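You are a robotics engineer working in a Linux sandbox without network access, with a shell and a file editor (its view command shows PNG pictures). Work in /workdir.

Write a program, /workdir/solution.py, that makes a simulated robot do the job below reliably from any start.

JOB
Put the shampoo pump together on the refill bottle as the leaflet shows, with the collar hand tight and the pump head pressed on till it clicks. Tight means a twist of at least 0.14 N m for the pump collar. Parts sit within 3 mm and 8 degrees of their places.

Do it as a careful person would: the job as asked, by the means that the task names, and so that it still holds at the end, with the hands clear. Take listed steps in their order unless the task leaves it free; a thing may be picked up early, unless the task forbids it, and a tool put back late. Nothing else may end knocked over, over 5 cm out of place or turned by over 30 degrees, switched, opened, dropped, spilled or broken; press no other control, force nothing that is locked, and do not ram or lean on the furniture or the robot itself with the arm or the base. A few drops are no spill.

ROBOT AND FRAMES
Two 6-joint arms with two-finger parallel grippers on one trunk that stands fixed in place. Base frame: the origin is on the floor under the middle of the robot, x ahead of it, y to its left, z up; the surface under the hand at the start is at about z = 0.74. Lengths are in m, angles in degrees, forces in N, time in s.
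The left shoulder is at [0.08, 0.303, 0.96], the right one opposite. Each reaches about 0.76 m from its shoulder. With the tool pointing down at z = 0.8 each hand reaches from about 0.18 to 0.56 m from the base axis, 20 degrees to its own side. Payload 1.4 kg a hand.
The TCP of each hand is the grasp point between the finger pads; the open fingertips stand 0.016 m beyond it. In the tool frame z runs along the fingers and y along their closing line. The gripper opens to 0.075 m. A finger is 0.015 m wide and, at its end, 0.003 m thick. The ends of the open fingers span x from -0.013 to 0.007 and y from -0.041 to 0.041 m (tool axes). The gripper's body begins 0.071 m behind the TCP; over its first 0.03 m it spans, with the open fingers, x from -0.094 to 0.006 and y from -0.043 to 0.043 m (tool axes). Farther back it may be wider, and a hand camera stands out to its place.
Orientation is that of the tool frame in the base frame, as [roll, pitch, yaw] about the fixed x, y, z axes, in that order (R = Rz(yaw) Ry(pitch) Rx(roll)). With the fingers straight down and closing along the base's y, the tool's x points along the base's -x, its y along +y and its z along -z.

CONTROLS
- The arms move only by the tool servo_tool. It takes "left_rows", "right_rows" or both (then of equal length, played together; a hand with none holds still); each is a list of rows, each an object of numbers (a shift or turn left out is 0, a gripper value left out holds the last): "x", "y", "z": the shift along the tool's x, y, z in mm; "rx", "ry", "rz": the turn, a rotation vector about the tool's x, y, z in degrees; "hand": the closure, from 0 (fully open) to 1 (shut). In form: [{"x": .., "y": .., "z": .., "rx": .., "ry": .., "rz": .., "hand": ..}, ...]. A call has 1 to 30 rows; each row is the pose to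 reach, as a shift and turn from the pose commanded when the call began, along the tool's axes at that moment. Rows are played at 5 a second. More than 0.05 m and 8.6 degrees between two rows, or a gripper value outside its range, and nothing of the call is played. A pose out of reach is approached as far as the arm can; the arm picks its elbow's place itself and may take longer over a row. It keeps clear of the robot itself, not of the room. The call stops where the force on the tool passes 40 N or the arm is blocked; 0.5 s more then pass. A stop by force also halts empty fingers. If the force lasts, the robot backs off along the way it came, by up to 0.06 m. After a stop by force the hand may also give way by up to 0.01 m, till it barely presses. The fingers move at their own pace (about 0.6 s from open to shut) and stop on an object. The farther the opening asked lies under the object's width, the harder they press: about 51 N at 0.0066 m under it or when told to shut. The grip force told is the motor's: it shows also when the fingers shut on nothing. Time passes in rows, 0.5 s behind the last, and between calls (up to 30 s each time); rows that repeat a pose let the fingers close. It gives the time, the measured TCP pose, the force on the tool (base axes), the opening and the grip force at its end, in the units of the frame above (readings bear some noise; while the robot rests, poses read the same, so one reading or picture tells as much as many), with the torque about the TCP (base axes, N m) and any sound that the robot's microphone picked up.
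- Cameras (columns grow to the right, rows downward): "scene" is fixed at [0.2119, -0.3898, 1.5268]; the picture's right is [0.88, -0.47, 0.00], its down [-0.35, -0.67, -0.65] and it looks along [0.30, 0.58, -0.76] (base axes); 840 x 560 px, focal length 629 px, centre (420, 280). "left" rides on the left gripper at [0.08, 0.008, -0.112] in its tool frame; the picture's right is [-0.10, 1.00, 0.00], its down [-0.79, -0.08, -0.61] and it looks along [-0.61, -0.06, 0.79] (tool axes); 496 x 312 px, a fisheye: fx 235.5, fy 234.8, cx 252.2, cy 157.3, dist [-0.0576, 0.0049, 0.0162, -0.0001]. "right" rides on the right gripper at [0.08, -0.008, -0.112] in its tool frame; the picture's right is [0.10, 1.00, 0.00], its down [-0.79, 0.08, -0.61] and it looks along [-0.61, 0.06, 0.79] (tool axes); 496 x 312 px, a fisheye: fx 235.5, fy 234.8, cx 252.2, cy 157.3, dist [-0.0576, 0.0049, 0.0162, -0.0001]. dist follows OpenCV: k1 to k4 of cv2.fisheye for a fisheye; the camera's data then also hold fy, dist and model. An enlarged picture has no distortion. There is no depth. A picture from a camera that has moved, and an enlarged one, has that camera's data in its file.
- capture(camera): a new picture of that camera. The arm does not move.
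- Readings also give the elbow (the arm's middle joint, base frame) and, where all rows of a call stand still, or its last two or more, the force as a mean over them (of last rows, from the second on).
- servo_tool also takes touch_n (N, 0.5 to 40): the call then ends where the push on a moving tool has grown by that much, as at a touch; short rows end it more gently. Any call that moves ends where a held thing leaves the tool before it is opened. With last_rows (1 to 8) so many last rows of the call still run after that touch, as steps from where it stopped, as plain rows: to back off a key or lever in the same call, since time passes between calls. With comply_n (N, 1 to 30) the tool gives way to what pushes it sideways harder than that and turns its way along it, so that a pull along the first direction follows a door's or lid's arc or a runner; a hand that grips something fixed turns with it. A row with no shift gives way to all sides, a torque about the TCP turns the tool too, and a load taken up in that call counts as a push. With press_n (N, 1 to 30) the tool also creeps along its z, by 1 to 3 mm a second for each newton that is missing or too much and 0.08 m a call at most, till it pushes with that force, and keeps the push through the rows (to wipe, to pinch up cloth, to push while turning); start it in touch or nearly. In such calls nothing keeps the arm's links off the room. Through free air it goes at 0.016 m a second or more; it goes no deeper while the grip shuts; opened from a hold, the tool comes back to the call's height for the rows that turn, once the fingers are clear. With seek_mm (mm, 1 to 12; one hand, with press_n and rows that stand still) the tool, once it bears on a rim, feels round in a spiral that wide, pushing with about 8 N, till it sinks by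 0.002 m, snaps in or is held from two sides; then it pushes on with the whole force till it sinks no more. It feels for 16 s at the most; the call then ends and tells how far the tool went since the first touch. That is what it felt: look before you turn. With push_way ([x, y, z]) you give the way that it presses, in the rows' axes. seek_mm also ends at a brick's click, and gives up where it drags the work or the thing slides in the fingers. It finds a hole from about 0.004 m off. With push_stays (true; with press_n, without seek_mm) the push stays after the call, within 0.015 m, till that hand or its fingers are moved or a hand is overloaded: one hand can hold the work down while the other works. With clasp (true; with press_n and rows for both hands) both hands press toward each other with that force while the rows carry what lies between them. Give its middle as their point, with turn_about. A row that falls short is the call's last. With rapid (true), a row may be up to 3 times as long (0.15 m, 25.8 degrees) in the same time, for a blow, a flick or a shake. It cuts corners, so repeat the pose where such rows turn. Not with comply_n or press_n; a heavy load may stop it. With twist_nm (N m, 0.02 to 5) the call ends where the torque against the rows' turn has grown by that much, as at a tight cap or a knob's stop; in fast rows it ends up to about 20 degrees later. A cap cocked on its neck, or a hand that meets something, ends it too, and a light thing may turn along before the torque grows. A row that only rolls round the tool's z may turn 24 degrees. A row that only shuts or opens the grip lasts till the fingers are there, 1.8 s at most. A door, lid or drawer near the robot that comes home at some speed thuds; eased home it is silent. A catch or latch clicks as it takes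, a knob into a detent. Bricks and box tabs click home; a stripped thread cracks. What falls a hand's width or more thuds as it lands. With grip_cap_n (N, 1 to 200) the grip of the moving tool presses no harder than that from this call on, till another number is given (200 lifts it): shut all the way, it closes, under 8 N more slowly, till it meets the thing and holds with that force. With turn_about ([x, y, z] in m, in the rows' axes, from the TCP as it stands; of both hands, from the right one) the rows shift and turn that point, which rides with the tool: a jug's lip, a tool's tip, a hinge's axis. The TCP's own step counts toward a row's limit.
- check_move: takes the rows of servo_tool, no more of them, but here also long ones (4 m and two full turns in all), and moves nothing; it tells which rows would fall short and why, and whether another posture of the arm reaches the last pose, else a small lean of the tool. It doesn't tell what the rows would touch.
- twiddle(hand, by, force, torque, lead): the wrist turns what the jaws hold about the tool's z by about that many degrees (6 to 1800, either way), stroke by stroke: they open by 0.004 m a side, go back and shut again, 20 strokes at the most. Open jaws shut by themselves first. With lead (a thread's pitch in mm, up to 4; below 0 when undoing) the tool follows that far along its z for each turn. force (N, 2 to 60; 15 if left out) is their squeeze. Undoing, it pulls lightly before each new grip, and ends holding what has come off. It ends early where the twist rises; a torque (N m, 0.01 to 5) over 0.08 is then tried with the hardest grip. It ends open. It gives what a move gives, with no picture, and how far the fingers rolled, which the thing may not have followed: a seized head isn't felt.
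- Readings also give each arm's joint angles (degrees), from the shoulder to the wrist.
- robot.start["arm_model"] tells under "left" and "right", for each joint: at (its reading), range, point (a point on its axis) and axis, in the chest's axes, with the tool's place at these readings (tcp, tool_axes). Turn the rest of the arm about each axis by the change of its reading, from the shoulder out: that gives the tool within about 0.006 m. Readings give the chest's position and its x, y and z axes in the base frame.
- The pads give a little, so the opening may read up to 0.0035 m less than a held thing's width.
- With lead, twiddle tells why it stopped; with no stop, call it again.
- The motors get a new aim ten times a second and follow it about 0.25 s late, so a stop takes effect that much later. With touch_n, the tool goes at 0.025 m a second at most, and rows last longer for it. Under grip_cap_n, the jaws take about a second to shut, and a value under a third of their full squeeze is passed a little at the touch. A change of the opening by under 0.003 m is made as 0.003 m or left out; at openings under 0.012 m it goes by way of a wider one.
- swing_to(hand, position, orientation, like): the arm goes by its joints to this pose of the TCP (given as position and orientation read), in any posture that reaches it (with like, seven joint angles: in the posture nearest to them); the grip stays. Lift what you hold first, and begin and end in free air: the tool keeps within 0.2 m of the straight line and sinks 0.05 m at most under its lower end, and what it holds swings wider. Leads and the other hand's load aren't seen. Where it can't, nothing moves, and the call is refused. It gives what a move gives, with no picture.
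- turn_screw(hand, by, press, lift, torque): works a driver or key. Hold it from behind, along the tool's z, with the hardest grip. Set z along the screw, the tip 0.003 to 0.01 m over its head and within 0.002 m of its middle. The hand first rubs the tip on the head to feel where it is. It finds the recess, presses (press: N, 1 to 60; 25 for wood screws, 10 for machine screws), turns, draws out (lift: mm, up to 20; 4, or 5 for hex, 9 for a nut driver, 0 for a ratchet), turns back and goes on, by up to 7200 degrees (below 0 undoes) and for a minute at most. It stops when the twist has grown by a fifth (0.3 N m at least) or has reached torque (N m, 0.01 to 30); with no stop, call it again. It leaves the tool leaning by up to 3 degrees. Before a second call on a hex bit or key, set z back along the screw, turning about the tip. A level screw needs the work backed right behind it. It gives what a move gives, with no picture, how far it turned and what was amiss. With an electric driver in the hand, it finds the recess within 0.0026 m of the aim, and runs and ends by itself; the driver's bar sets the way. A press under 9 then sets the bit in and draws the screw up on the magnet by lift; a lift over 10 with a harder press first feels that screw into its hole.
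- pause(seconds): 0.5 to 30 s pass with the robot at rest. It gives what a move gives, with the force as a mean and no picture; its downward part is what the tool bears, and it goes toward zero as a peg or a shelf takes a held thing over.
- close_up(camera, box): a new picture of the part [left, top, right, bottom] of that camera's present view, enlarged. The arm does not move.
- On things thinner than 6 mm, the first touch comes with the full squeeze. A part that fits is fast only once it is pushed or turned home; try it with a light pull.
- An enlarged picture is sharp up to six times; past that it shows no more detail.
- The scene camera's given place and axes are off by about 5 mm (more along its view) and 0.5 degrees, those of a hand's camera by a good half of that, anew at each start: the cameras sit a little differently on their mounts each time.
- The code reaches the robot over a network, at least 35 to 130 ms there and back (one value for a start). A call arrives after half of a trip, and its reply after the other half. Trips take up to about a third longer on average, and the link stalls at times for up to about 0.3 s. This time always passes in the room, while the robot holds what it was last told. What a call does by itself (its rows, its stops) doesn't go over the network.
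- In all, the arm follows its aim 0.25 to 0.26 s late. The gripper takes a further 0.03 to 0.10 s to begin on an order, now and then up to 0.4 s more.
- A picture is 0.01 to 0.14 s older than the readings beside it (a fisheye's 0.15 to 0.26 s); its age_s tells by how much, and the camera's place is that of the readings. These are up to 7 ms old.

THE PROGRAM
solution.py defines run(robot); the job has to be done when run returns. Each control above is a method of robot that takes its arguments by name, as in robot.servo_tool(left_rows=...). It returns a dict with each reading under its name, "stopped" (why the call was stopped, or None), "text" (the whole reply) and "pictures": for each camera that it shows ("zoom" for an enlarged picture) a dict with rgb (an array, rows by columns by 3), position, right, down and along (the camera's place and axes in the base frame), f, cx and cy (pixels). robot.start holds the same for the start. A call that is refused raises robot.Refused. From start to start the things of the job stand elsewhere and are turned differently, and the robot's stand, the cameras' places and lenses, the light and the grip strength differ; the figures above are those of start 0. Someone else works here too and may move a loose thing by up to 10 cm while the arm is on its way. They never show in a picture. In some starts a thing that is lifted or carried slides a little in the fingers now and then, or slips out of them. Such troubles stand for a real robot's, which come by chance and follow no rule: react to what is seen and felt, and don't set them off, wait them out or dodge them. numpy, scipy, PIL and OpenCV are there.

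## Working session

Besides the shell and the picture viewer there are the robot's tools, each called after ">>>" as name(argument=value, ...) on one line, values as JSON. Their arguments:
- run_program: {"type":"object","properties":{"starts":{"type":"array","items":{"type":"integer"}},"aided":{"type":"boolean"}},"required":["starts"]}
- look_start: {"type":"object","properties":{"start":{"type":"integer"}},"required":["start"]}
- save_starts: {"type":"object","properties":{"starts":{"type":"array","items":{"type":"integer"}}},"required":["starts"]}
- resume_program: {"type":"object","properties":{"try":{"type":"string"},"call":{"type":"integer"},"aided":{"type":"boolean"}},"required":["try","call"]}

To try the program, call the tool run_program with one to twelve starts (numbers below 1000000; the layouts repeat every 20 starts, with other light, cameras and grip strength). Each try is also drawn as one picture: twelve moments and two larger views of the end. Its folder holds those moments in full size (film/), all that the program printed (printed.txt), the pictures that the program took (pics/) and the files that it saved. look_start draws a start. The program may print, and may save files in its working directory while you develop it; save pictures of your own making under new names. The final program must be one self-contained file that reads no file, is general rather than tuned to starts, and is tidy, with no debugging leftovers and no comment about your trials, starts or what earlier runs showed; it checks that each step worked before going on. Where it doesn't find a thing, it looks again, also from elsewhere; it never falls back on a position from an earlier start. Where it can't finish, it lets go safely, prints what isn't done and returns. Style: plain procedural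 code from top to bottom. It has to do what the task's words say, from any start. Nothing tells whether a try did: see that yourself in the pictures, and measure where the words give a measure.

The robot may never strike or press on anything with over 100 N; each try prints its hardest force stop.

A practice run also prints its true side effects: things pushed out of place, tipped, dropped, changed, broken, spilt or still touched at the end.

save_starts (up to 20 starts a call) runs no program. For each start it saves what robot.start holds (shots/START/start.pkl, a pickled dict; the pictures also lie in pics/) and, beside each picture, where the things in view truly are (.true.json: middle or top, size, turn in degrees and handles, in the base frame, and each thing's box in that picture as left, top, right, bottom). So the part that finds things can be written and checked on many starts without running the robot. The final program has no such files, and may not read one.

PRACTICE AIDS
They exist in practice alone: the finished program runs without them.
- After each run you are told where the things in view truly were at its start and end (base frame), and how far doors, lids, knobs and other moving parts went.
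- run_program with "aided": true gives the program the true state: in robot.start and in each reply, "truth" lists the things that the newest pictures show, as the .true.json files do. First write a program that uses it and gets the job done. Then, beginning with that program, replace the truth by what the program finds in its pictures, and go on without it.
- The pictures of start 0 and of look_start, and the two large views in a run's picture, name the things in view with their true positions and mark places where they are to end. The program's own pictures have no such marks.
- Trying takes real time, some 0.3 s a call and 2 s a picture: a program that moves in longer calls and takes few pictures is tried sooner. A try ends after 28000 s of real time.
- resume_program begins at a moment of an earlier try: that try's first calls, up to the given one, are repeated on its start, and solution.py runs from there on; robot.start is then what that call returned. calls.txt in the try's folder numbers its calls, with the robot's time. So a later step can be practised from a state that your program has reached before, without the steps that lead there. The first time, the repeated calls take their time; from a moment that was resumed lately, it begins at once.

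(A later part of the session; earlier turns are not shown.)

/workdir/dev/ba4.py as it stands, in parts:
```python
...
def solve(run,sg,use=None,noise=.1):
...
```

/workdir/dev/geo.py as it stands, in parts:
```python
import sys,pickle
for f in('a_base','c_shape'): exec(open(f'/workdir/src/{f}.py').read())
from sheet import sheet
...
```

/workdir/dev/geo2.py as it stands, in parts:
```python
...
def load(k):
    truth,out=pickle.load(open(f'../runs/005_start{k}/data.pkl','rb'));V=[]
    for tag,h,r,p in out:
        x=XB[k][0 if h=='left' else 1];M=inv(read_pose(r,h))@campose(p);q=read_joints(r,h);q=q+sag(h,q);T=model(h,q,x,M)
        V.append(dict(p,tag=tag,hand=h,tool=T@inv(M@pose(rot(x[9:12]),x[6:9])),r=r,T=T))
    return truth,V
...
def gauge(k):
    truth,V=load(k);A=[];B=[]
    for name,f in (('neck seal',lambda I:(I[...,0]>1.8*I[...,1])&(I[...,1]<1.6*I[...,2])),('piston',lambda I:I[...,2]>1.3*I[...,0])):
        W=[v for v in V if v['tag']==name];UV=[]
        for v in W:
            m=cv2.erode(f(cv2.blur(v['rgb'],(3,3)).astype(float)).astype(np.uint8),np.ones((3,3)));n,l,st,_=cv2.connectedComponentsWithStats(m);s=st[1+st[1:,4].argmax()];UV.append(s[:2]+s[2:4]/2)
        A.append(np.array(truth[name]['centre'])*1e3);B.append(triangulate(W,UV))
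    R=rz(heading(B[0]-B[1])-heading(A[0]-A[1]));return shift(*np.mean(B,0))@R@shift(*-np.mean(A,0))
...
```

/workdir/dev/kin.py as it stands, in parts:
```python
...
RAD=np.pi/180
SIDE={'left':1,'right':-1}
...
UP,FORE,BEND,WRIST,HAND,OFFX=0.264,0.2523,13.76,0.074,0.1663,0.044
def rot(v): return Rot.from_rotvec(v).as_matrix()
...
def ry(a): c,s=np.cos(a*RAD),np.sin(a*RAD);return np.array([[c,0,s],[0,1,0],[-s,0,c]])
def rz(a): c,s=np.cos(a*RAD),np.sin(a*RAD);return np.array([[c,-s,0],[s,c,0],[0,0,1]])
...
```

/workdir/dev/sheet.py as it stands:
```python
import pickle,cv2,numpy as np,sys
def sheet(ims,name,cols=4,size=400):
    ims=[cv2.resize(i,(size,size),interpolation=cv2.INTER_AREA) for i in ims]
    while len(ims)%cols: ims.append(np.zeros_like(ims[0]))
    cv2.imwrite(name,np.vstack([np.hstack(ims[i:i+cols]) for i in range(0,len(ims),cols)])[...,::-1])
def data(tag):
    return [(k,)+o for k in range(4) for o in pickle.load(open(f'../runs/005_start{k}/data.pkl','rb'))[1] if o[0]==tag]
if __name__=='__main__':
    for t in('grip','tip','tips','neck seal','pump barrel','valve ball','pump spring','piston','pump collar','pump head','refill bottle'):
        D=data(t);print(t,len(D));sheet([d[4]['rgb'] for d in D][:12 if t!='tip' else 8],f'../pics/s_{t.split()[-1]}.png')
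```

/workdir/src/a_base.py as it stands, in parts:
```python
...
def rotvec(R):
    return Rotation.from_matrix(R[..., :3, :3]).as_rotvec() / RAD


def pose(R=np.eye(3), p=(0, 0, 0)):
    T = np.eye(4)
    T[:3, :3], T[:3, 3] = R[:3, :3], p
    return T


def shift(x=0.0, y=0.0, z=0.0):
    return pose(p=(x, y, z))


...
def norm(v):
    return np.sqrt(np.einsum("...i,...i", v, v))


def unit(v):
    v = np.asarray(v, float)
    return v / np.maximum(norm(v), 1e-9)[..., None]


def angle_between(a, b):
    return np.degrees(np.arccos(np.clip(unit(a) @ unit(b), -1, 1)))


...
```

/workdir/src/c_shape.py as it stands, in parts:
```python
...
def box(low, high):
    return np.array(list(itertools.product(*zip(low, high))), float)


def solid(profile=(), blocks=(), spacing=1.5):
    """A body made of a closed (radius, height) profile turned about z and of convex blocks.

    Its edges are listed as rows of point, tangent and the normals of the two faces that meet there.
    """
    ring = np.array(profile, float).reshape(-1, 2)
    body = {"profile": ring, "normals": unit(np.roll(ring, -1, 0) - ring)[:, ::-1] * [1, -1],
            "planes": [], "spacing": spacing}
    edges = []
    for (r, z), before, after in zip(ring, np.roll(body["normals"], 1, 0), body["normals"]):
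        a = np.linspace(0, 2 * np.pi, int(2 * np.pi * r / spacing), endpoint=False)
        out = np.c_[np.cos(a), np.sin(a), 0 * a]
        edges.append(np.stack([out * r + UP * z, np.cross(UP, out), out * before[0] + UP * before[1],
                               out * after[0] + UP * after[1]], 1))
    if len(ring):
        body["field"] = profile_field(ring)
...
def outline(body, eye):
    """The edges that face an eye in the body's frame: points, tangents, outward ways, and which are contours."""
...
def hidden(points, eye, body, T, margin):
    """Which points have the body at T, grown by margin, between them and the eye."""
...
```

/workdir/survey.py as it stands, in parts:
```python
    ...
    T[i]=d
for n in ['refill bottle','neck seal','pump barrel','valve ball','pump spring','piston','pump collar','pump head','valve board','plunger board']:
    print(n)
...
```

View /workdir/pics/v.png

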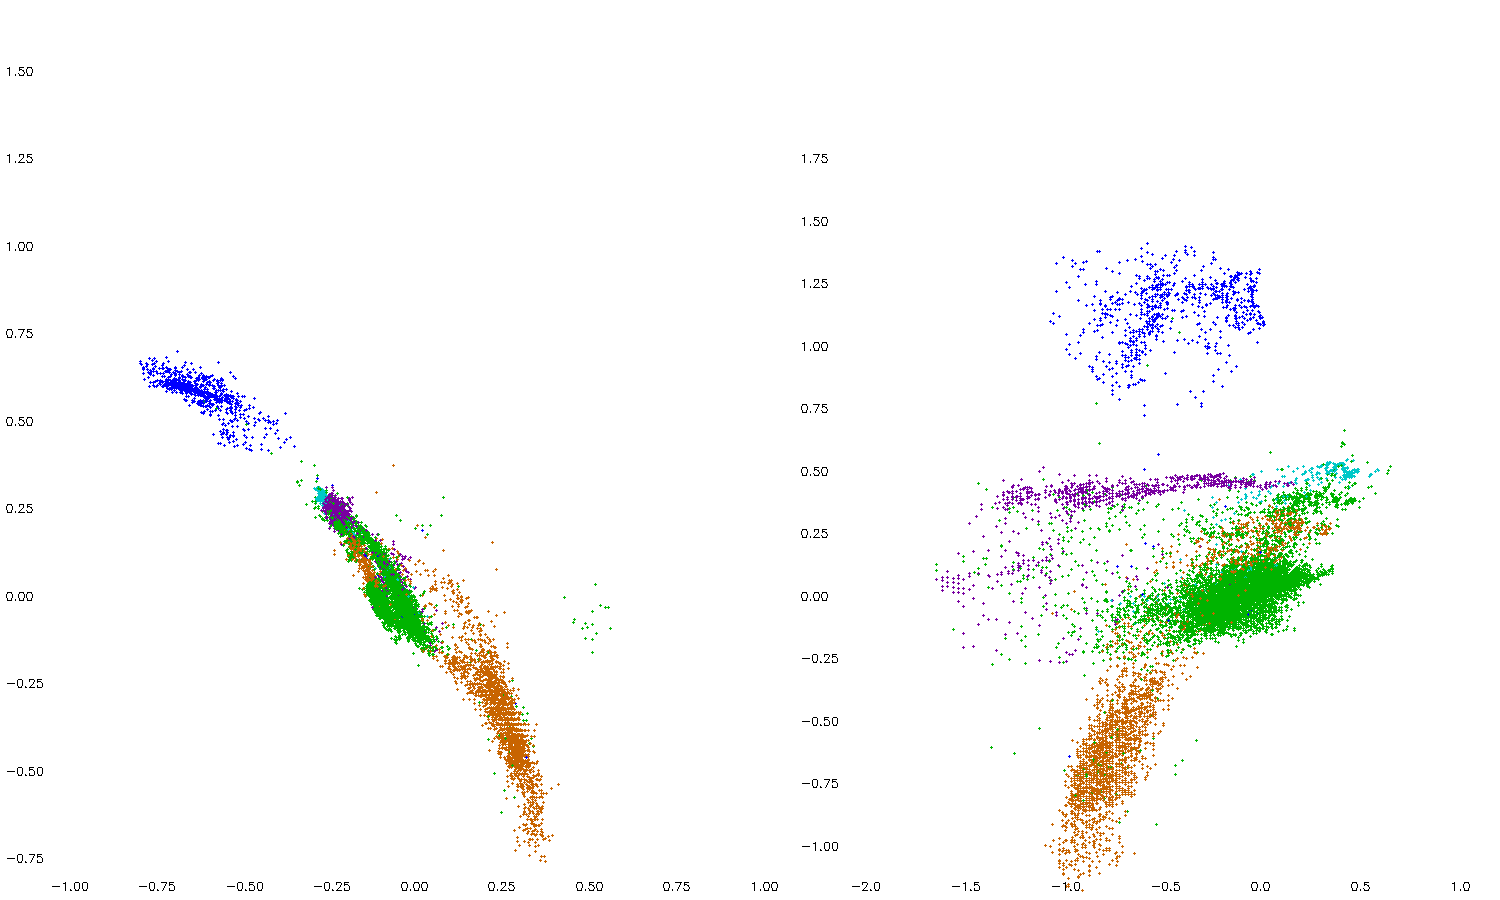

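```bash
cd /workdir; cat > src/e_fit.py <<'E'


# ---------------------------------------------------------------- fitting models to pictures

def ramp(x, low, high):
    return np.minimum(np.maximum((x - low) / (high - low), 0), 1)


def tones(rgb):
    """Redness, blueness and brightness, as logarithms."""
    logs = np.log(np.asarray(rgb, np.float32) + 4)
    return np.stack([logs[..., 0] - logs[..., 1], logs[..., 2] - logs[..., 1], logs[..., 1]], -1)


def likeness(colour, rgb, table):
    """How well pixels match a named colour, from 0 to 1, judged against the table's tones."""
    red, blue, light = np.moveaxis(tones(rgb) - table, -1, 0)
    cool = blue - red
    if colour == "red":
        return ramp(np.minimum(red, red + blue + 0.1), 0.15, 0.35)
    if colour == "blue":
        return ramp(cool, 0.6, 0.85)
    if colour == "amber":
        return ramp(cool, -0.18, -0.38) * ramp(red + blue, 0.3, 0.15)
    if colour == "pine":
        return ramp(red + 0.65 * blue, -0.04, -0.09) * ramp(cool, 0.33, 0.23)
    grey = ramp(cool, 0.18, 0.33) * ramp(cool, 0.85, 0.65)
    if colour == "white":
        return grey * ramp(light, -0.7, -0.35)
    if colour == "black":
        dark = ramp(light, -0.65, -1.0) * ramp(abs(cool - 0.25), 0.65, 0.45)
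        return np.maximum(dark, grey * ramp(light, 0.25, -0.05))
    return grey


def project(view, points):
    p = at(inv(view["T"]), points)
    return p[..., :2] / np.maximum(p[..., 2:], 1) * view["f"] + [view["cx"] - 0.5, view["cy"] - 0.5]


def visible_edges(view, body, T, others):
    """A body's edge points that the view shows, with tangents, outward ways and which lie on the silhouette."""
    eye = view["T"][:3, 3]
    points, tangents, outward, contour = outline(body, at(inv(T), eye))
    points, tangents, outward = at(T, points), tangents @ T[:3, :3].T, unit(outward @ T[:3, :3].T)
    across = np.cross(tangents, unit(points - eye))
    pixels = project(view, points)
    keep = np.flatnonzero((norm(across) > 0.3) & ((pixels > 6) & (pixels < len(view["rgb"]) - 7)).all(1))
    across = unit(across) * np.sign((across * outward).sum(1))[:, None]
    keep = keep[~hidden(points[keep] + 0.3 * outward[keep], eye, body, T, -0.1)]
    for other, place, margin in others:
        keep = keep[~hidden(points[keep] + unit(eye - points[keep]) * margin, eye, other, place, margin)]
    beyond = points[keep] + 0.7 * across[keep]
    free = contour[keep] & ~hidden(beyond + (beyond - eye), eye, body, T, 0)
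    return points[keep], tangents[keep], across[keep], free


def edge_offsets(view, body, points, tangents, across, free, reach):
    """How far across each edge point the picture's edge lies, and how convincing it is."""
    pixels = project(view, points)
    step = project(view, points + across) - pixels
    along = project(view, points + tangents) - pixels
    s = np.linspace(-1, 1, 31) * max(1.3 * reach, 7 / np.median(norm(step)))
    beside = np.linspace(-2.4, 2.4, 11) if body["wiry"] else np.array([-0.3, 0, 0.3]) * body["spacing"]
    grid = pixels[:, None] + s[:, None] * step[:, None] + beside[:, None, None, None] * along[:, None]
    rgb = cv2.remap(view["rgb"], grid.reshape(-1, len(s), 2).astype(np.float32), None, cv2.INTER_LINEAR,
                    borderMode=cv2.BORDER_REPLICATE).reshape(len(beside), len(points), len(s), 3)
    if body["wiry"]:
        like = likeness(body["colour"], rgb, view["table"]).max(0)
        rgb = 60 * like[..., None]
    else:
        rgb = rgb.mean(0)
        like = likeness(body["colour"], rgb, view["table"])
    slope = norm(rgb[:, 4:-2] + rgb[:, 5:-1] - rgb[:, 1:-5] - rgb[:, 2:-4]) / 2
    within, without = (like[:, :-6] + like[:, 1:-5]) / 2, (like[:, 5:-1] + like[:, 6:]) / 2
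    gate = np.where(free[:, None], within * (1 - 0.75 * without) + 0.06, 0.4 * within * without + 0.02)
    clear = np.maximum(slope - np.quantile(slope, 0.25, axis=1)[:, None], 0)
    merit = (gate * clear ** 2 / (clear ** 2 + 100))[:, 1:-1]
    merit *= (slope[:, 1:-1] >= slope[:, :-2]) & (slope[:, 1:-1] >= slope[:, 2:])
    k = (merit * np.exp(-(s[4:-4] / s[-4]) ** 2) * clear[:, 1:-1] ** 0.3).argmax(1)
    rows = np.arange(len(k))
    a, b, c = slope[rows, k], slope[rows, k + 1], slope[rows, k + 2]
    return s[k + 4] + np.clip((a - c) / np.minimum(a - 2 * b + c, -1e-6) / 2, -1, 1) * (s[1] - s[0]), merit[rows, k]


def moved(T, frame, step):
    """T after a shift and turn that are given in the axes of frame, about its origin."""
    return frame @ pose(rot(step[3:]), step[:3]) @ inv(frame) @ T


def leverage(frame, points, across):
    """How far each of the six motions of a frame carries the points across their edges."""
    way = across @ frame[:3, :3]
    return np.c_[way, np.cross(at(inv(frame), points), way) * RAD]


def fit(views, guesses, others=(), reaches=(4, 3, 2, 1.4, 1, 1)):
    """Lay models onto their edges in several views at once.

    guesses maps a name to (body, pose, frame, doubt): doubt says how far the pose may be off along and about the
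    axes of frame. Views taken from one stand of a camera share its error. Returns the poses, and for each the
    share of its visible silhouette that the pictures bear out (None where too little of it is in view).
    """
    stands = {view["stand"]: view for view in views}
    keys = list(guesses) + list(stands)
    doubt = np.concatenate([guess[3] for guess in guesses.values()] + [view["doubt"] for view in stands.values()])
    slot = {key: slice(6 * i, 6 * i + 6) for i, key in enumerate(keys)}
    x = np.zeros(len(doubt))
    for reach in reaches:
        poses = {name: moved(T, frame, x[slot[name]]) for name, (_, T, frame, _) in guesses.items()}
        rows, names = [], []
        for view, name in itertools.product(views, guesses):
            body, _, frame, _ = guesses[name]
            seen = dict(view, T=moved(view["T"], view["T"], x[slot[view["stand"]]]))
            rest = [(guesses[other][0], poses[other], 0) for other in guesses if other != name]
            points, tangents, across, free = visible_edges(seen, body, poses[name], [*view["hands"], *others, *rest])
            if len(points) < 4:
                continue
            offset, merit = edge_offsets(seen, body, points, tangents, across, free, reach)
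            J = np.zeros((len(points), len(x)))
            J[:, slot[name]] = leverage(frame, points, across)
            J[:, slot[view["stand"]]] = -leverage(view["T"], points, across)
            pixel = norm(points - seen["T"][:3, 3]) / view["f"]
            rows.append(np.c_[offset + J @ x, merit * (free | (reach < 2.5)), pixel, free, J])
            names += [name] * len(points)
        if not rows:
            return poses, dict.fromkeys(guesses)
        rows = np.concatenate(rows)
        (target, merit, pixel, free), J = rows[:, :4].T, rows[:, 4:]
        for width in (1, 0.5, 0.3, 0.2):
            scale = np.hypot(width * reach, pixel)
            weight = merit / (1 + ((target - J @ x) / scale) ** 2) ** 2 / (0.1 + (0.2 * reach) ** 2 + pixel ** 2)
            x = np.linalg.solve(J.T @ (J * weight[:, None]) + np.diag(doubt ** -2.0), J.T @ (weight * target))
    agrees = ramp(merit, 0.1, 0.4) * (abs(target - J @ x) < 0.45 + pixel)
    support = {}
    for name in guesses:
        own = (np.array(names) == name) & (free > 0)
        support[name] = agrees[own].mean() if own.sum() >= 12 else None
    fit.last = (stands, slot, x)  # DEBUG
    return {name: moved(T, frame, x[slot[name]]) for name, (_, T, frame, _) in guesses.items()}, support
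E
python3 - <<'E'
s=open('/workdir/src/c_shape.py').read()
s=s.replace('def solid(profile=(), blocks=(), spacing=1.5):','def solid(colour, profile=(), blocks=(), spacing=1.5, wiry=False):').replace('"planes": [], "spacing": spacing}','"planes": [], "spacing": spacing, "colour": colour, "wiry": wiry}')
open('/workdir/src/c_shape.py','w').write(s)
E
cd dev; sed -i "s/for f in('a_base','c_shape')/for f in('a_base','c_shape','e_fit')/" geo.py
cat > m7.py <<'E'
from geo2 import *
PROF={
'neck seal':('red',[(12.75,0),(14.5,0),(15.5,1),(15.5,6),(18.5,6),(18.5,11),(14,11),(12.75,9.75)]),
'pump barrel':('white',[(0,0),(2.4,0),(3.2,1),(3.2,70),(9,70),(12,73),(12,120),(18,120),(18,124),(12.5,124),(12.5,131),(10,131),(10,80),(0,80)]),
'piston':('blue',[(0,0),(7.5,0),(9,1.5),(9,9.5),(8,10.5),(5.5,10.5),(5.5,48),(3.5,50),(0,50)]),
'pump collar':('black',[(20,0),(23,0),(23,30),(22,33),(20,35.5),(6.25,35.5),(6.25,32.5),(20,32.5)]),
'pump head':('black',[(5.5,0),(9.5,0),(9.5,12),(14,12),(14,22),(12,24),(0,24),(0,12),(5.5,12)],[box((12,-4,14),(46,4,21))]),
'refill bottle':('amber',[(0,0),(27,0),(29,2),(29,84),(27,90),(18.5,104),(18.5,122),(16,122),(16,100),(0,100)]),
'pump spring':('white',[(0,0),(8.75,0),(8.75,30),(0,30)],(),1.5,True),
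'valve ball':('grey',[(4.5*np.sin(a*RAD),8.9-4.5*np.cos(a*RAD)) for a in range(0,181,20)]),
}
def views(k):
    truth,V=load(k);ref={h:np.median(tones([v for v in V if v['tag']=='fish' and v['hand']==h][0]['rgb'][10:90,150:350]).reshape(-1,3),0) for h in SIDE}
    for v in V: v.update(table=ref[v['hand']],stand=(v['hand'],v['r']['time']),doubt=np.r_[1,1,1,.12,.12,.12],hands=[],raw=v['rgb'],rgb=cv2.GaussianBlur(v['rgb'],(0,0),.8))
    return truth,V
def overlay(v,body,T):
    im=(255*(v['raw']/255)**.7).astype(np.uint8);P,t,a,free=visible_edges(v,body,T,[])
    for p,f in zip(project(v,P),free): cv2.circle(im,(int(p[0]*16),int(p[1]*16)),14,(0,255,0) if f else (0,255,255),-1,cv2.LINE_AA,4)
    return im
def fixed(V):
    st,slot,x=fit.last;return [dict(v,T=moved(v['T'],v['T'],x[slot[v['stand']]])) for v in V]
LOOSE=np.r_[10,10,10,30,30,30.]
if __name__=='__main__':
  out={};ims={};D=[views(k) for k in range(4)];GG=[gauge(k) for k in range(4)]
  for name,prof in PROF.items():
    body=solid(*prof);ims[name]=[]
    for k in range(4):
        truth,V=D[k];G=GG[k];t=truth[name];V=[v for v in V if v['tag']==name];best=None
        for az in (range(0,360,90) if t['tilt'] and name!='pump head' else [0]) if t['tilt']<45 else range(0,360,12):
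            R=rz(t['yaw']+az)@ry(t['tilt']);c=G@shift(*np.array(t['centre'])*1e3);T=c@R@shift(*-body['middle'])
            p,s=fit(V,{name:(body,T,c,LOOSE)},reaches=(6,6,4,3,2))
            if best is None or (s[name] or 0)>best[0]: best=(s[name] or 0,p[name])
        p,s=fit(V,{name:(body,best[1],c,LOOSE)},reaches=(4,3,2,1.4,1,1,1));T=p[name];out[name,k]=T
        print(name,k,round(s[name],2),at(inv(G)@T,body['middle'])-np.array(t['centre'])*1e3,angle_between(T[:3,2],UP).round(1),t['tilt'],abs(fit.last[2][6:].reshape(-1,6)).max(0))
        ims[name]+=[overlay(v,body,T) for v in fixed(V)]
  pickle.dump(out,open('m7.pkl','wb'))
  sheet([ims[n][i] for n,ii in zip(PROF,((6,),(0,9),(0,),(0,),(6,),(2,4),(0,10),(3,7))) for i in ii],'../pics/v.png')
E
time python3 m7.py
```

```text
neck seal 0 0.95 [ 1.17  1.34 -1.22] 0.6 0 [1.13 0.92 1.05 0.05 0.06 0.03]
neck seal 1 0.92 [-2.01 -2.25 -2.16] 20.3 20 [0.9  1.8  0.21 0.13 0.05 0.02]
neck seal 2 0.91 [-0.22 -0.41 -2.88] 0.6 0 [0.96 1.13 0.56 0.07 0.06 0.02]
neck seal 3 0.94 [-2.94 -0.44 -3.79] 1.1 0 [0.71 0.36 0.63 0.03 0.04 0.01]
pump barrel 0 0.47 [-0.65  3.98 -4.2 ] 80.6 83 [0.94 1.11 1.6  0.06 0.05 0.16]
pump barrel 1 0.82 [-2.16 -3.55  2.27] 93.9 93 [1.41 0.81 2.18 0.05 0.1  0.05]
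pump barrel 2 0.83 [-2.37  0.55  0.24] 84.0 83 [1.65 1.63 1.62 0.11 0.09 0.05]
pump barrel 3 0.79 [-4.91  0.8  -5.05] 88.4 87 [1.29 1.84 0.84 0.13 0.07 0.13]
piston 0 0.63 [ 1.12 -1.2  -0.96] 0.5 0 [2.65 2.88 1.49 0.19 0.11 0.05]
piston 1 0.62 [-3.39 -2.77  1.02] 94.6 95 [0.94 1.39 1.06 0.08 0.04 0.02]
piston 2 0.72 [-0.99 -1.47  0.73] 0.3 0 [1.02 0.84 0.86 0.05 0.03 0.01]
piston 3 0.44 [ 0.64  0.38 -4.44] 0.5 0 [1.17 2.15 0.37 0.1  0.05 0.02]
pump collar 0 0.57 [ 8.41  2.28 -2.58] 1.9 0 [1.11 0.68 0.46 0.04 0.06 0.02]
pump collar 1 0.55 [-3.77 -3.36  0.58] 1.4 0 [1.42 0.49 1.04 0.03 0.07 0.02]
pump collar 2 0.35 [ 2.5  -1.34 -3.63] 16.6 18 [1.12 2.15 0.51 0.15 0.04 0.04]
pump collar 3 0.45 [ 0.51  0.33 -4.33] 1.3 0 [0.88 1.82 0.39 0.08 0.04 0.02]
pump head 0 0.7 [10.99  1.81 -4.17] 19.5 21 [0.91 1.45 0.94 0.07 0.03 0.03]
pump head 1 0.68 [-0.62 -2.48 -1.04] 0.7 0 [0.66 0.23 0.24 0.02 0.03 0.02]
pump head 2 0.39 [ 1.71 -0.57 -1.57] 1.5 0 [1.33 0.86 0.66 0.04 0.04 0.03]
pump head 3 0.48 [ 0.36  0.6  -4.92] 2.2 0 [0.94 1.25 0.24 0.07 0.05 0.02]
refill bottle 0 0.54 [ 2.73  3.99 -3.62] 0.8 0 [1.03 0.33 0.51 0.08 0.1  0.1 ]
refill bottle 1 0.46 [-0.33 -3.44 -1.69] 0.8 0 [1.85 1.23 1.28 0.1  0.09 0.06]
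refill bottle 2 0.37 [ 1.85  1.3  -2.99] 0.6 0 [1.22 0.86 0.66 0.05 0.06 0.03]
refill bottle 3 0.39 [ 1.82 -1.45 -6.94] 1.0 0 [1.16 0.32 0.71 0.01 0.07 0.04]
pump spring 0 0.96 [ 1.24  1.48 -2.72] 0.7 0 [0.85 0.49 0.37 0.03 0.04 0.03]
pump spring 1 0.96 [ 0.18 -2.35 -0.5 ] 0.3 0 [0.5  0.42 0.21 0.02 0.02 0.01]
pump spring 2 1.0 [ 0.85  0.04 -4.15] 0.8 0 [1.06 0.82 0.23 0.05 0.06 0.03]
pump spring 3 0.6 [  0.54   0.34 -10.22] 89.6 90 [0.74 1.04 0.34 0.07 0.05 0.02]
valve ball 0 0.74 [-1.19  2.14 -0.53] 12.8 0 [0.55 0.48 0.14 0.03 0.03 0.02]
valve ball 1 0.73 [-0.53 -2.13  2.55] 11.8 0 [0.26 0.24 0.11 0.02 0.02 0.01]
valve ball 2 0.44 [-0.02 -0.52  2.68] 2.8 0 [0.34 0.24 0.09 0.02 0.02 0.01]
valve ball 3 0.55 [-2.56 -0.36 -4.31] 21.2 0 [0.56 0.42 0.15 0.03 0.03 0.01]
real	0m27.752s
user	0m38.515s
sys	0m0.774s
```

View /workdir/pics/v.png

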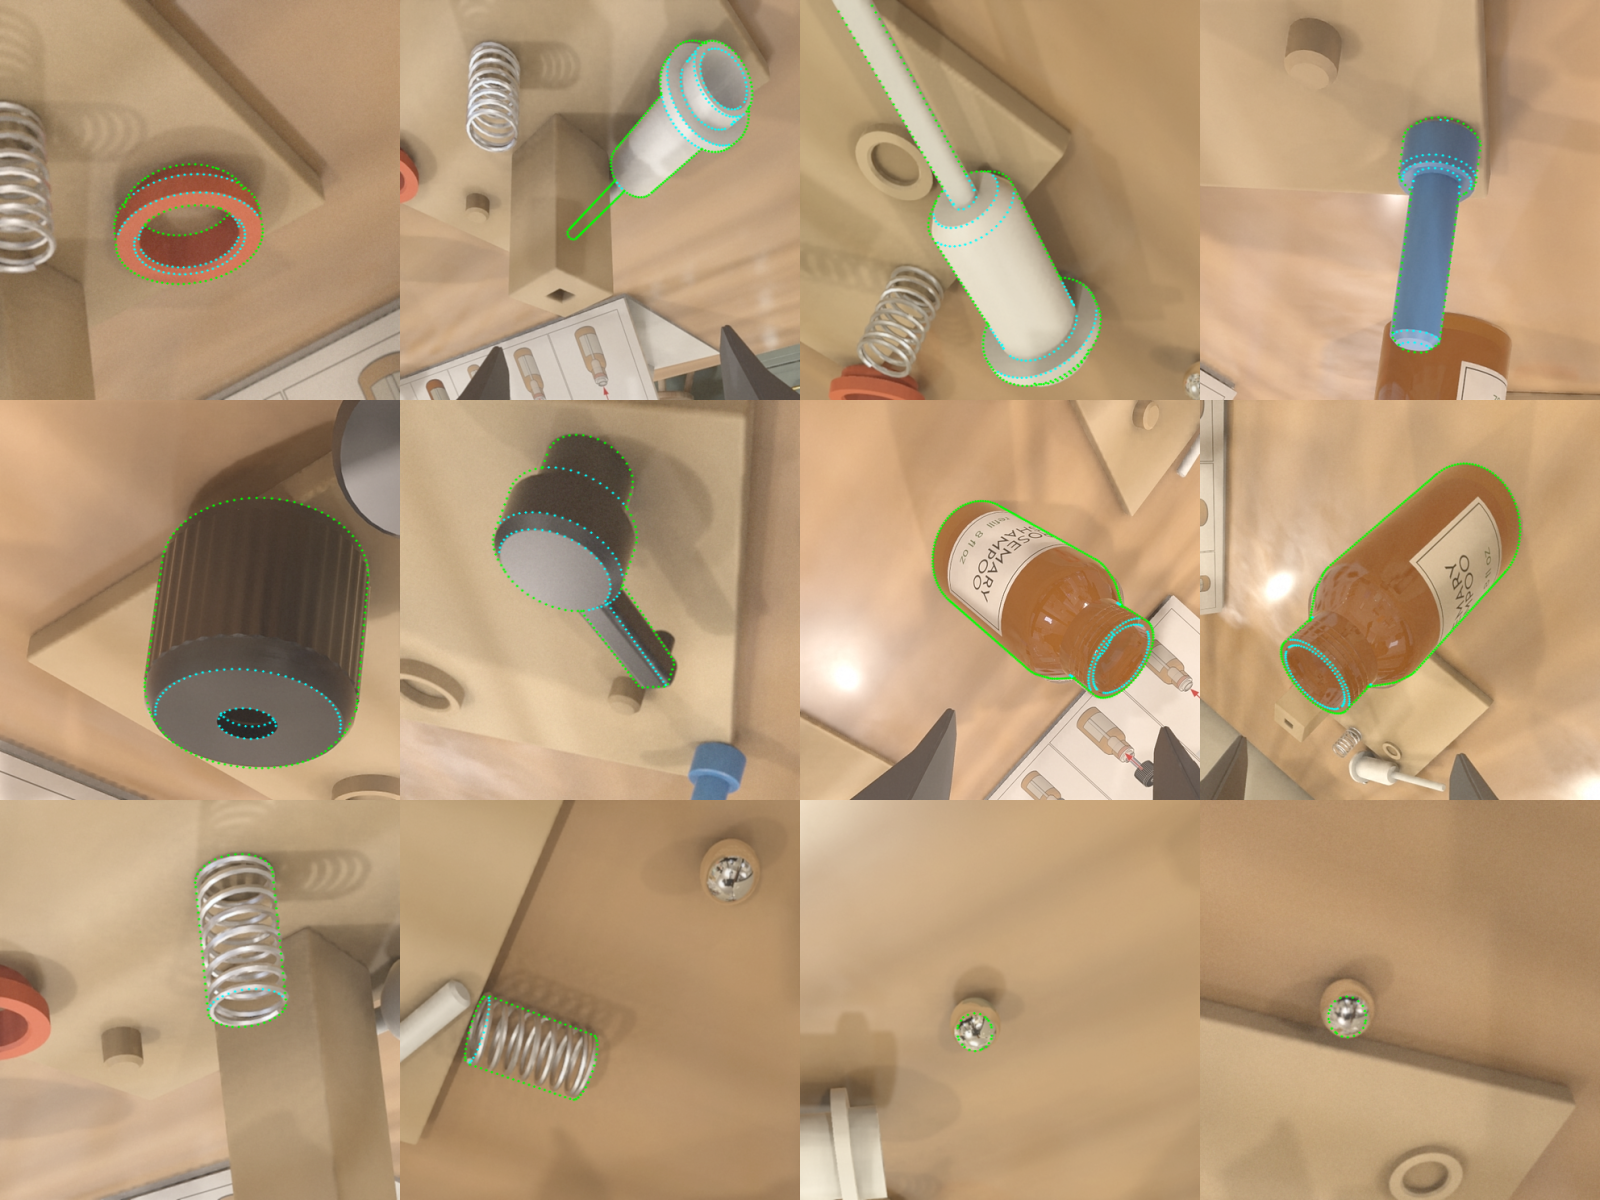

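```bash
cd /workdir/dev; cat > m8.py <<'E'
from m7 import *
out=pickle.load(open('m7.pkl','rb'));D=[views(k) for k in range(4)]
# profile as (r-expr,z-expr) over named params: value, prior sd
SH={
'neck seal':('[(ri,0),(rp-c,0),(rp,c),(rp,hp),(R,hp),(R,H),(rt,H),(ri,hc)]',dict(ri=(12.75,1),rp=(15.5,1),c=(1,1),hp=(6,1),R=(18.5,.05),H=(11,.2),rt=(14,1),hc=(9.75,1))),
'pump barrel':('[(0,0),(t0,0),(rt,1),(rt,L),(r0,L),(rb,L1),(rb,hf),(R,hf),(R,hg),(rl,hg),(rl,H),(ro,H),(ri,hc),(ri,80),(0,80)]',dict(t0=(2.4,.5),rt=(3.2,1),L=(70,2),r0=(9,1),rb=(12,1),L1=(73,2),hf=(120,2),R=(18,.4),hg=(124,2),rl=(12.5,1),H=(131,.1),ro=(10.7,1),ri=(9.7,1),hc=(130,1))),
'piston':('[(0,0),(r0,0),(R,c),(R,h1),(r1,h2),(rs,h2),(rs,h3),(r3,H),(0,H)]',dict(r0=(7.5,1),R=(9,.2),c=(1.5,1),h1=(10,1),r1=(8,1),h2=(11,1),rs=(6,1),h3=(48,1),r3=(4,1),H=(50,.1))),
'pump collar':('[(20,0),(R,0),(R,h1),(r1,h2),(r2,H),(rh,H),(rh,hh),(20,hh)]',dict(R=(23,.15),h1=(30,2),r1=(22,1),h2=(33,1),r2=(20,1),H=(35.5,.15),rh=(6.25,1),hh=(32.5,1))),
'pump head':('[(6,0),(rs,0),(rs,h1),(R,h1),(R,h2),(r2,H),(0,H),(0,12),(6,12)]',dict(rs=(9.5,1),h1=(12,2),R=(14,.1),h2=(22,1),r2=(12,1),H=(24,.1))),
'refill bottle':('[(0,0),(r0,0),(R,c),(R,h1),(r2,h2),(r3,h3),(rn,h4),(rn,H),(ri,H),(ri,100),(0,100)]',dict(r0=(27,2),R=(29,.3),c=(2,2),h1=(84,3),r2=(27,2),h2=(90,1),r3=(22,2),h3=(98,1),rn=(18.5,1),h4=(104,3),H=(122,.1),ri=(16,1))),
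'pump spring':('[(0,0),(R,0),(R,H),(0,H)]',dict(R=(8.75,.5),H=(30,1))),
}
new={}
for name in sys.argv[1:] or SH:
    ex,par=SH[name];keys=list(par);p0=np.array([par[k][0] for k in keys],float);sd=np.array([par[k][1] for k in keys]);p=p0.copy()
    prof=lambda p:np.array(eval(ex,dict(zip(keys,p))),float)
    for it in range(5):
        ring=prof(p);body=solid(PROF[name][0],ring,*PROF[name][2:]);dV=np.array([prof(p+e)-ring for e in np.eye(len(p))]);H=np.diag(1/sd**2);g=(p0-p)/sd**2;sup=[]
        for k in range(4):
            V=[dict(v,doubt=v['doubt']*1.5) for v in D[k][1] if v['tag']==name];T=out[name,k];c=shift(*at(T,body['middle']))
            po,s=fit(V,{name:(body,T,c,LOOSE)},reaches=(2,1.4,1,1));T=out[name,k]=po[name];sup.append(s[name]);st,slot,x=fit.last;rows=[]
            for v in fixed(V):
                P,t,m,free=visible_edges(v,body,T,[]);off,w=edge_offsets(v,body,P,t,m,free,1);Pl=at(inv(T),P);ml=m@T[:3,:3];rzp=np.c_[np.hypot(Pl[:,0],Pl[:,1]),Pl[:,2]]
                a=ring;b=np.roll(ring,-1,0);u=np.clip(((rzp[:,None]-a)*(b-a)).sum(-1)/((b-a)**2).sum(-1),0,1);d=norm(rzp[:,None]-a-u[...,None]*(b-a));j=d.argmin(1);i=np.arange(len(j));u=u[i,j]
                dd=dV[:,j]*(1-u)[:,None]+dV[:,(j+1)%len(ring)]*u[:,None];mr=np.c_[(ml[:,:2]*unit(Pl[:,:2])).sum(1),ml[:,2]]
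                J=np.zeros((len(P),len(x)));J[:,:6]=leverage(c,P,m);J[:,slot[v['stand']]]=-leverage(v['T'],P,m)
                rows.append(np.c_[off,w/(1+(off/.4)**2)**2/.3,((dd*mr).sum(-1)*(d[i,j]<.05)).T,J])
            rows=np.concatenate(rows);off,w,J=rows[:,0],rows[:,1],rows[:,2:];A=J.T@(J*w[:,None]);b=J.T@(w*off);n=len(p);dbt=np.r_[LOOSE,np.tile(V[0]['doubt'],len(st))]
            A[n:,n:]+=np.diag(dbt**-2.);b[n:]-=x/dbt**2*(np.arange(len(x))>5);K=A[:n,n:]@np.linalg.inv(A[n:,n:]);H=H+A[:n,:n]-K@A[n:,:n];g=g+b[:n]-K@b[n:]
        p=p+np.linalg.solve(H,g)
    print(name,np.round(sup,2),' '.join(f'{k}={a:.2f}±{b:.2f}' for k,a,b in zip(keys,p,np.sqrt(np.diag(np.linalg.inv(H))))));new[name]=body
pickle.dump((out,new),open('m8.pkl','wb'))
for k in range(4):
    names=list(new);A=np.array([D[k][0][n]['centre'] for n in names])*1e3;B=np.array([at(out[n,k],new[n]['middle']) for n in names])
    R=Rotation.align_vectors(B-B.mean(0),A-A.mean(0))[0].as_matrix();print(k,rotvec(R),B.mean(0)-A.mean(0));print(((B-B.mean(0))-(A-A.mean(0))@R.T).T)
E
time python3 m8.py
```

```text
neck seal [0.95 0.93 0.92 0.93] ri=12.68±0.05 rp=15.54±0.29 c=1.37±0.38 hp=5.88±0.13 R=18.51±0.04 H=10.95±0.10 rt=13.67±0.07 hc=9.90±0.12
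pump barrel [0.5  0.87 0.88 0.83] t0=2.39±0.20 rt=3.51±0.02 L=68.91±0.10 r0=8.98±0.07 rb=12.24±0.03 L1=73.91±0.17 hf=118.85±0.12 R=18.38±0.04 hg=123.07±0.12 rl=13.04±0.08 H=131.02±0.10 ro=10.90±0.27 ri=9.83±0.44 hc=129.82±0.70
piston [0.59 0.7  0.74 0.48] r0=7.75±0.27 R=9.06±0.06 c=1.23±0.19 h1=10.95±0.15 r1=7.97±0.99 h2=11.50±0.24 rs=5.89±0.04 h3=48.44±0.17 r3=4.45±0.12 H=49.99±0.10
pump collar [0.59 0.6  0.25 0.51] R=22.92±0.11 h1=30.47±1.09 r1=21.96±0.41 h2=33.31±0.86 r2=20.96±0.10 H=35.50±0.13 rh=6.60±0.08 hh=32.24±0.25
pump head [0.7  0.72 0.43 0.5 ] rs=10.38±0.14 h1=12.48±0.23 R=13.99±0.06 h2=21.66±0.17 r2=12.04±0.07 H=23.88±0.09
refill bottle [0.55 0.47 0.39 0.4 ] r0=26.50±0.62 R=28.60±0.14 c=2.54±0.60 h1=83.04±1.02 r2=27.64±0.22 h2=89.38±0.50 r3=22.38±0.61 h3=98.05±0.96 rn=18.51±0.10 h4=104.35±0.72 H=122.00±0.10 ri=16.35±0.12
pump spring [1.   0.96 1.   0.59] R=8.92±0.06 H=29.62±0.23
0 [0.06 0.21 1.73] [-0.19 14.85 -2.54]
[[-0.04 -0.44 -1.82  0.17  1.62 -1.27  1.79]
 [-0.89 -0.16 -0.09  0.28  0.69  0.88 -0.7 ]
 [ 1.82 -1.21  0.42 -0.06 -0.66  0.17 -0.49]]
1 [-0.16  1.05 -0.46] [ 2.6  -6.66 -5.4 ]
[[-1.61 -0.1  -0.29 -0.92  1.21  0.15  1.55]
 [ 0.77 -0.1   0.26 -0.12  0.27 -1.06 -0.01]
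 [ 0.52  0.45  0.62  0.08 -0.34 -0.78 -0.55]]
2 [ 0.23  1.54 -0.95] [ 4.49 -7.77 -5.25]
[[-0.16 -0.5  -2.73  4.   -0.63 -1.49  1.51]
 [-0.71 -0.61  0.11 -0.21  0.15  1.06  0.21]
 [ 1.52  0.08  0.41 -1.34  0.27  1.18 -2.12]]
3 [-0.07  1.28 -0.64] [ 9.7  -4.26 -6.36]
[[-1.18  0.18 -0.33 -0.31  0.59  1.09 -0.04]
 [ 0.1  -0.32  0.23  0.7   1.33 -1.91 -0.13]
 [ 0.98  0.23  1.12 -0.14 -0.89 -0.6  -0.71]]
real	0m13.661s
user	0m18.607s
sys	0m0.487s
```

```bash
cd /workdir/dev; cat > m9.py <<'E'
from m7 import *
from scipy.optimize import least_squares
D=[views(k) for k in range(4)];O=[];ims=[]
for k in range(4):
  for hi,h in enumerate(SIDE):
    for sgn,v in zip((-1,1),[v for v in D[k][1] if v['tag']=='tip' and v['hand']==h]):
        M=inv(v['tool'][...] if not isinstance(v['tool'],dict) else v['tool'][h])@v['T'];g=cv2.GaussianBlur(v['raw'].astype(np.float32),(0,0),1.2)
        m=((g[...,0]<95)&(abs(g[...,0]-g[...,2])<32)).astype(np.uint8);m=cv2.morphologyEx(m,cv2.MORPH_OPEN,np.ones((5,5)));n,l,st,_=cv2.connectedComponentsWithStats(m);m=(l==1+st[1:,4].argmax()).astype(np.uint8)
        c=max(cv2.findContours(m,cv2.RETR_EXTERNAL,cv2.CHAIN_APPROX_NONE)[0],key=len)[:,0].astype(float);t=unit(np.roll(c,-4,0)-np.roll(c,4,0));nn=t[:,::-1]*[-1,1];s=np.linspace(-5,5,41)
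        I=cv2.remap(g[...,0],(c[:,None]+s[:,None]*nn[:,None]).astype(np.float32),None,cv2.INTER_LINEAR);dI=abs(I[:,4:]-I[:,:-4]);c=c+s[2:-2][dI.argmax(1)][:,None]*nn
        ok=(c[:,1]<c[:,1].min()+260)&(c>8).all(1)&(c<487).all(1)&(dI.max(1)>8);c=c[ok];c=np.vstack([c[::6],c[c[:,1]<c[:,1].min()+40][::2]])
        O.append((2*k+hi,sgn,M,v,c,v['r'][h+'_grip_width']*500))
Z=[16,14.5,8,0,-12,-32]
p0=np.array([[-4.5,5,2.5],[-6.3,6.5,3.3],[-12,6.8,5],[-19,7,7],[-30.5,8,10],[-50,11.5,17]]).ravel()
def poly(p,sgn,M,v,half):
    S=p.reshape(-1,3);cam=dict(v,T=M);P=lambda i,x,y:project(cam,np.array([S[i,x],sgn*(half+y*S[i,2]),Z[i]]))
    n=len(Z);return np.array([P(i,0,0) for i in range(n-1,-1,-1)]+[P(0,0,1)]+[P(i,1,1) for i in range(n)])
def dist(c,L):
    a,b=L[:-1],L[1:];u=np.clip(((c[:,None]-a)*(b-a)).sum(-1)/((b-a)**2).sum(-1),0,1);e=c[:,None]-a-u[...,None]*(b-a);d=norm(e);j=d.argmin(1);i=np.arange(len(c));t=unit(b-a)[j]
    return e[i,j,0]*t[:,1]-e[i,j,1]*t[:,0]
n=len(p0)
def res(x):
    r=[(x[:n]-p0)/np.tile([1.,.4,1.],len(Z))*3,(x[n:].reshape(8,6)/[1,.6,.8,.15,.15,.15]).ravel()*3]
    for c_,sgn,M,v,c,half in O: r.append(dist(c,poly(x[:n],sgn,moved(M,M,x[n+6*c_:n+6*c_+6]),v,half)))
    return np.concatenate(r)
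s=least_squares(res,np.r_[p0,np.zeros(48)],loss='soft_l1',f_scale=3,max_nfev=15);s=least_squares(lambda x:np.r_[res(x)[:n+48],np.sign(r:=res(x)[n+48:])*np.sqrt(np.log1p(r**2))],s.x,max_nfev=15);x=s.x
print(x[:n].reshape(-1,3),x[n:].reshape(8,6),np.median(abs(res(x)[n+48:])),sep='\n')
for c_,sgn,M,v,c,half in O:
    im=v['raw'].copy();L=poly(x[:n],sgn,moved(M,M,x[n+6*c_:n+6*c_+6]),v,half);cv2.polylines(im,[(L*16).astype(np.int32)],False,(0,255,0),1,cv2.LINE_AA,4);u=L[6].astype(int)
    ims.append(cv2.resize(cv2.getRectSubPix(im,(250,250),(float(u[0]),float(u[1]+100))),(400,400)))
    if sgn>0: print(moved(M,M,x[n+6*c_:n+6*c_+6])[:3,3])
sheet(ims[:8],'../pics/v.png')
E
time python3 m9.py
```

```text
[[ -4.95   5.07   0.43]
 [ -4.68   6.83   2.46]
 [-10.7    6.83   3.67]
 [-17.64   6.85   5.07]
 [-30.33   6.55   7.36]
 [-50.     9.65  12.24]]
[[-1.13 -0.94  0.09  0.12 -0.01  0.23]
 [-1.23 -0.81  0.54  0.14 -0.16  0.01]
 [-1.16 -0.82  0.62  0.11 -0.    0.07]
 [-1.28 -1.24 -0.07  0.2  -0.16  0.06]
 [-0.96 -0.73 -0.24 -0.   -0.07  0.17]
 [-0.91 -0.49 -0.96  0.06 -0.12  0.  ]
 [-1.61 -0.75 -0.25  0.13 -0.    0.14]
 [-1.09 -1.19  0.54  0.16 -0.13  0.07]]
0.3324710596811708
[  82.17    6.19 -114.21]
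[  81.28   -9.43 -115.7 ]
[  78.74    9.75 -114.72]
[  79.87   -9.91 -110.89]
[  73.6     8.67 -105.92]
[  79.78   -7.59 -110.67]
[  84.21    9.11 -117.77]
[  79.74   -8.19 -110.39]
real	0m10.679s
user	0m12.793s
sys	0m0.308s
```

View /workdir/pics/v.png

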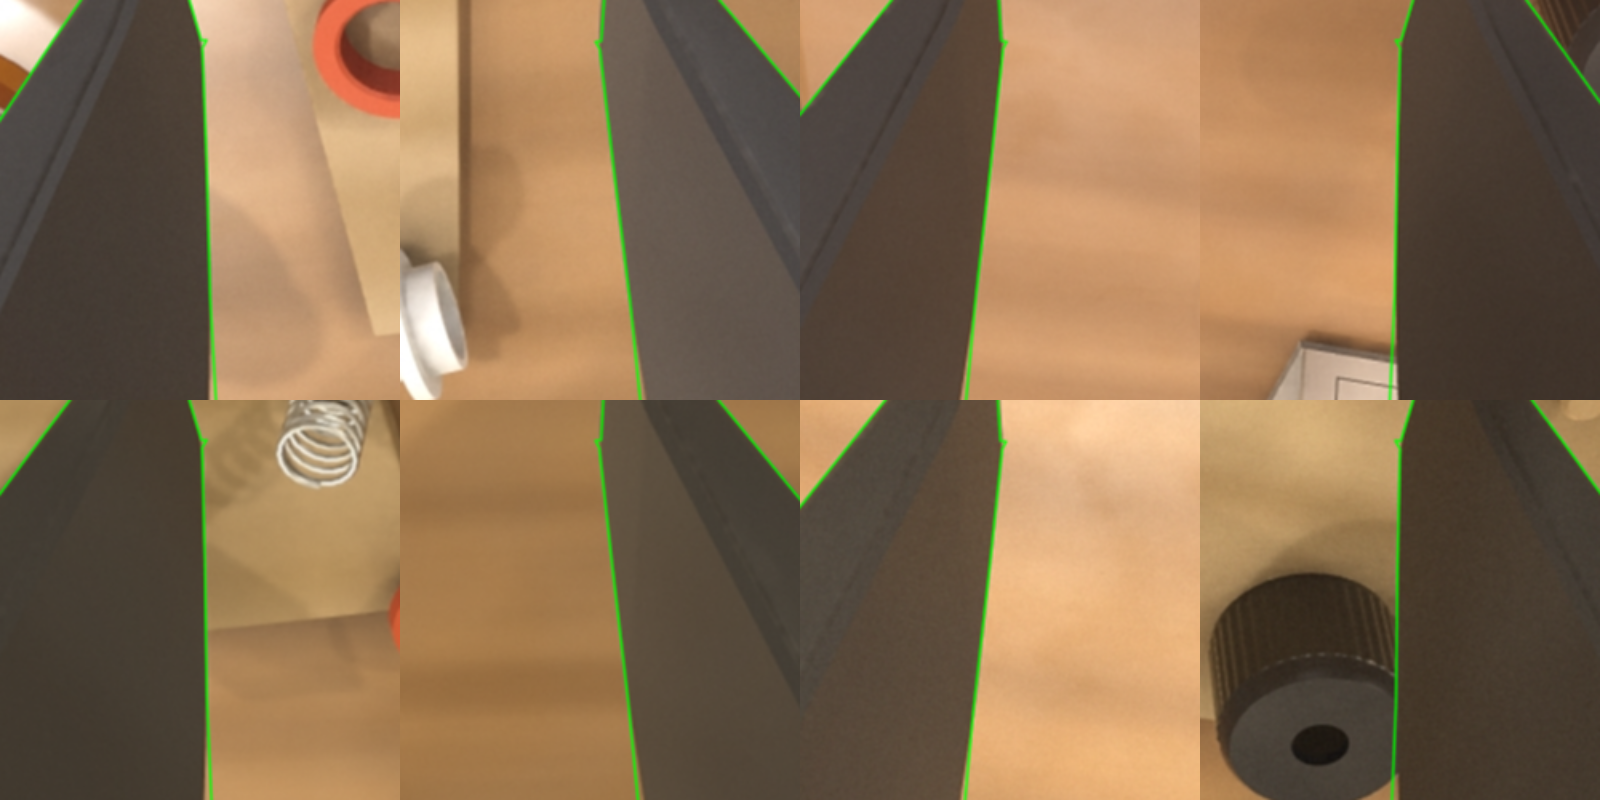

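```bash
cd /workdir/dev; cat >> geo2.py <<'E'
def gauge6(k):
    out,new=pickle.load(open('m8.pkl','rb'));truth=load(k)[0]
    names=list(new);A=np.array([truth[n]['centre'] for n in names])*1e3;B=np.array([at(out[n,k],new[n]['middle']) for n in names])
    R=Rotation.align_vectors(B-B.mean(0),A-A.mean(0))[0].as_matrix();return pose(R,B.mean(0)-R@A.mean(0))
E
cat > m10.py <<'E'
from m7 import *
ims=[]
for name,tags in(('valve board',('pump barrel','pump spring','neck seal','tips')),('plunger board',('piston','pump collar','pump head','tips','refill bottle'))):
  for k,z in((0,748),(2,748),(1,748),(0,820))[:4 if name[0]=='v' else 3]:
    truth,V=load(k);t=truth[name];T=gauge6(k)@shift(t['centre'][0]*1e3,t['centre'][1]*1e3,z)@rz(t['yaw']);best=[]
    x,y=np.meshgrid(np.arange(-100,100,.4),np.arange(100,-100,-.4));P=at(T,np.stack([x,y,0*x],-1));im=np.zeros(x.shape+(3,),np.uint8)
    for v in sorted([v for v in V if v['tag'] in tags],key=lambda v:(v['tag']!='tips',-unit(T[:3,3]-v['T'][:3,3])[2])):
        uv=project(v,P).astype(np.float32);ok=((uv>0)&(uv<495)).all(-1);im[ok]=cv2.remap(v['rgb'],uv,None,cv2.INTER_LINEAR)[ok]
    for a in range(-80,100,20):
        u=int((a+100)/.4);im[::4,u]=im[u,::4]=(0,255,255);cv2.putText(im,str(a),(u,12),0,.4,(255,255,0));cv2.putText(im,str(-a),(0,u),0,.4,(255,255,0))
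    ims.append(im)
sheet(ims,'../pics/v.png',4,500)
E
python3 m10.py
```

```text
(no output)
```

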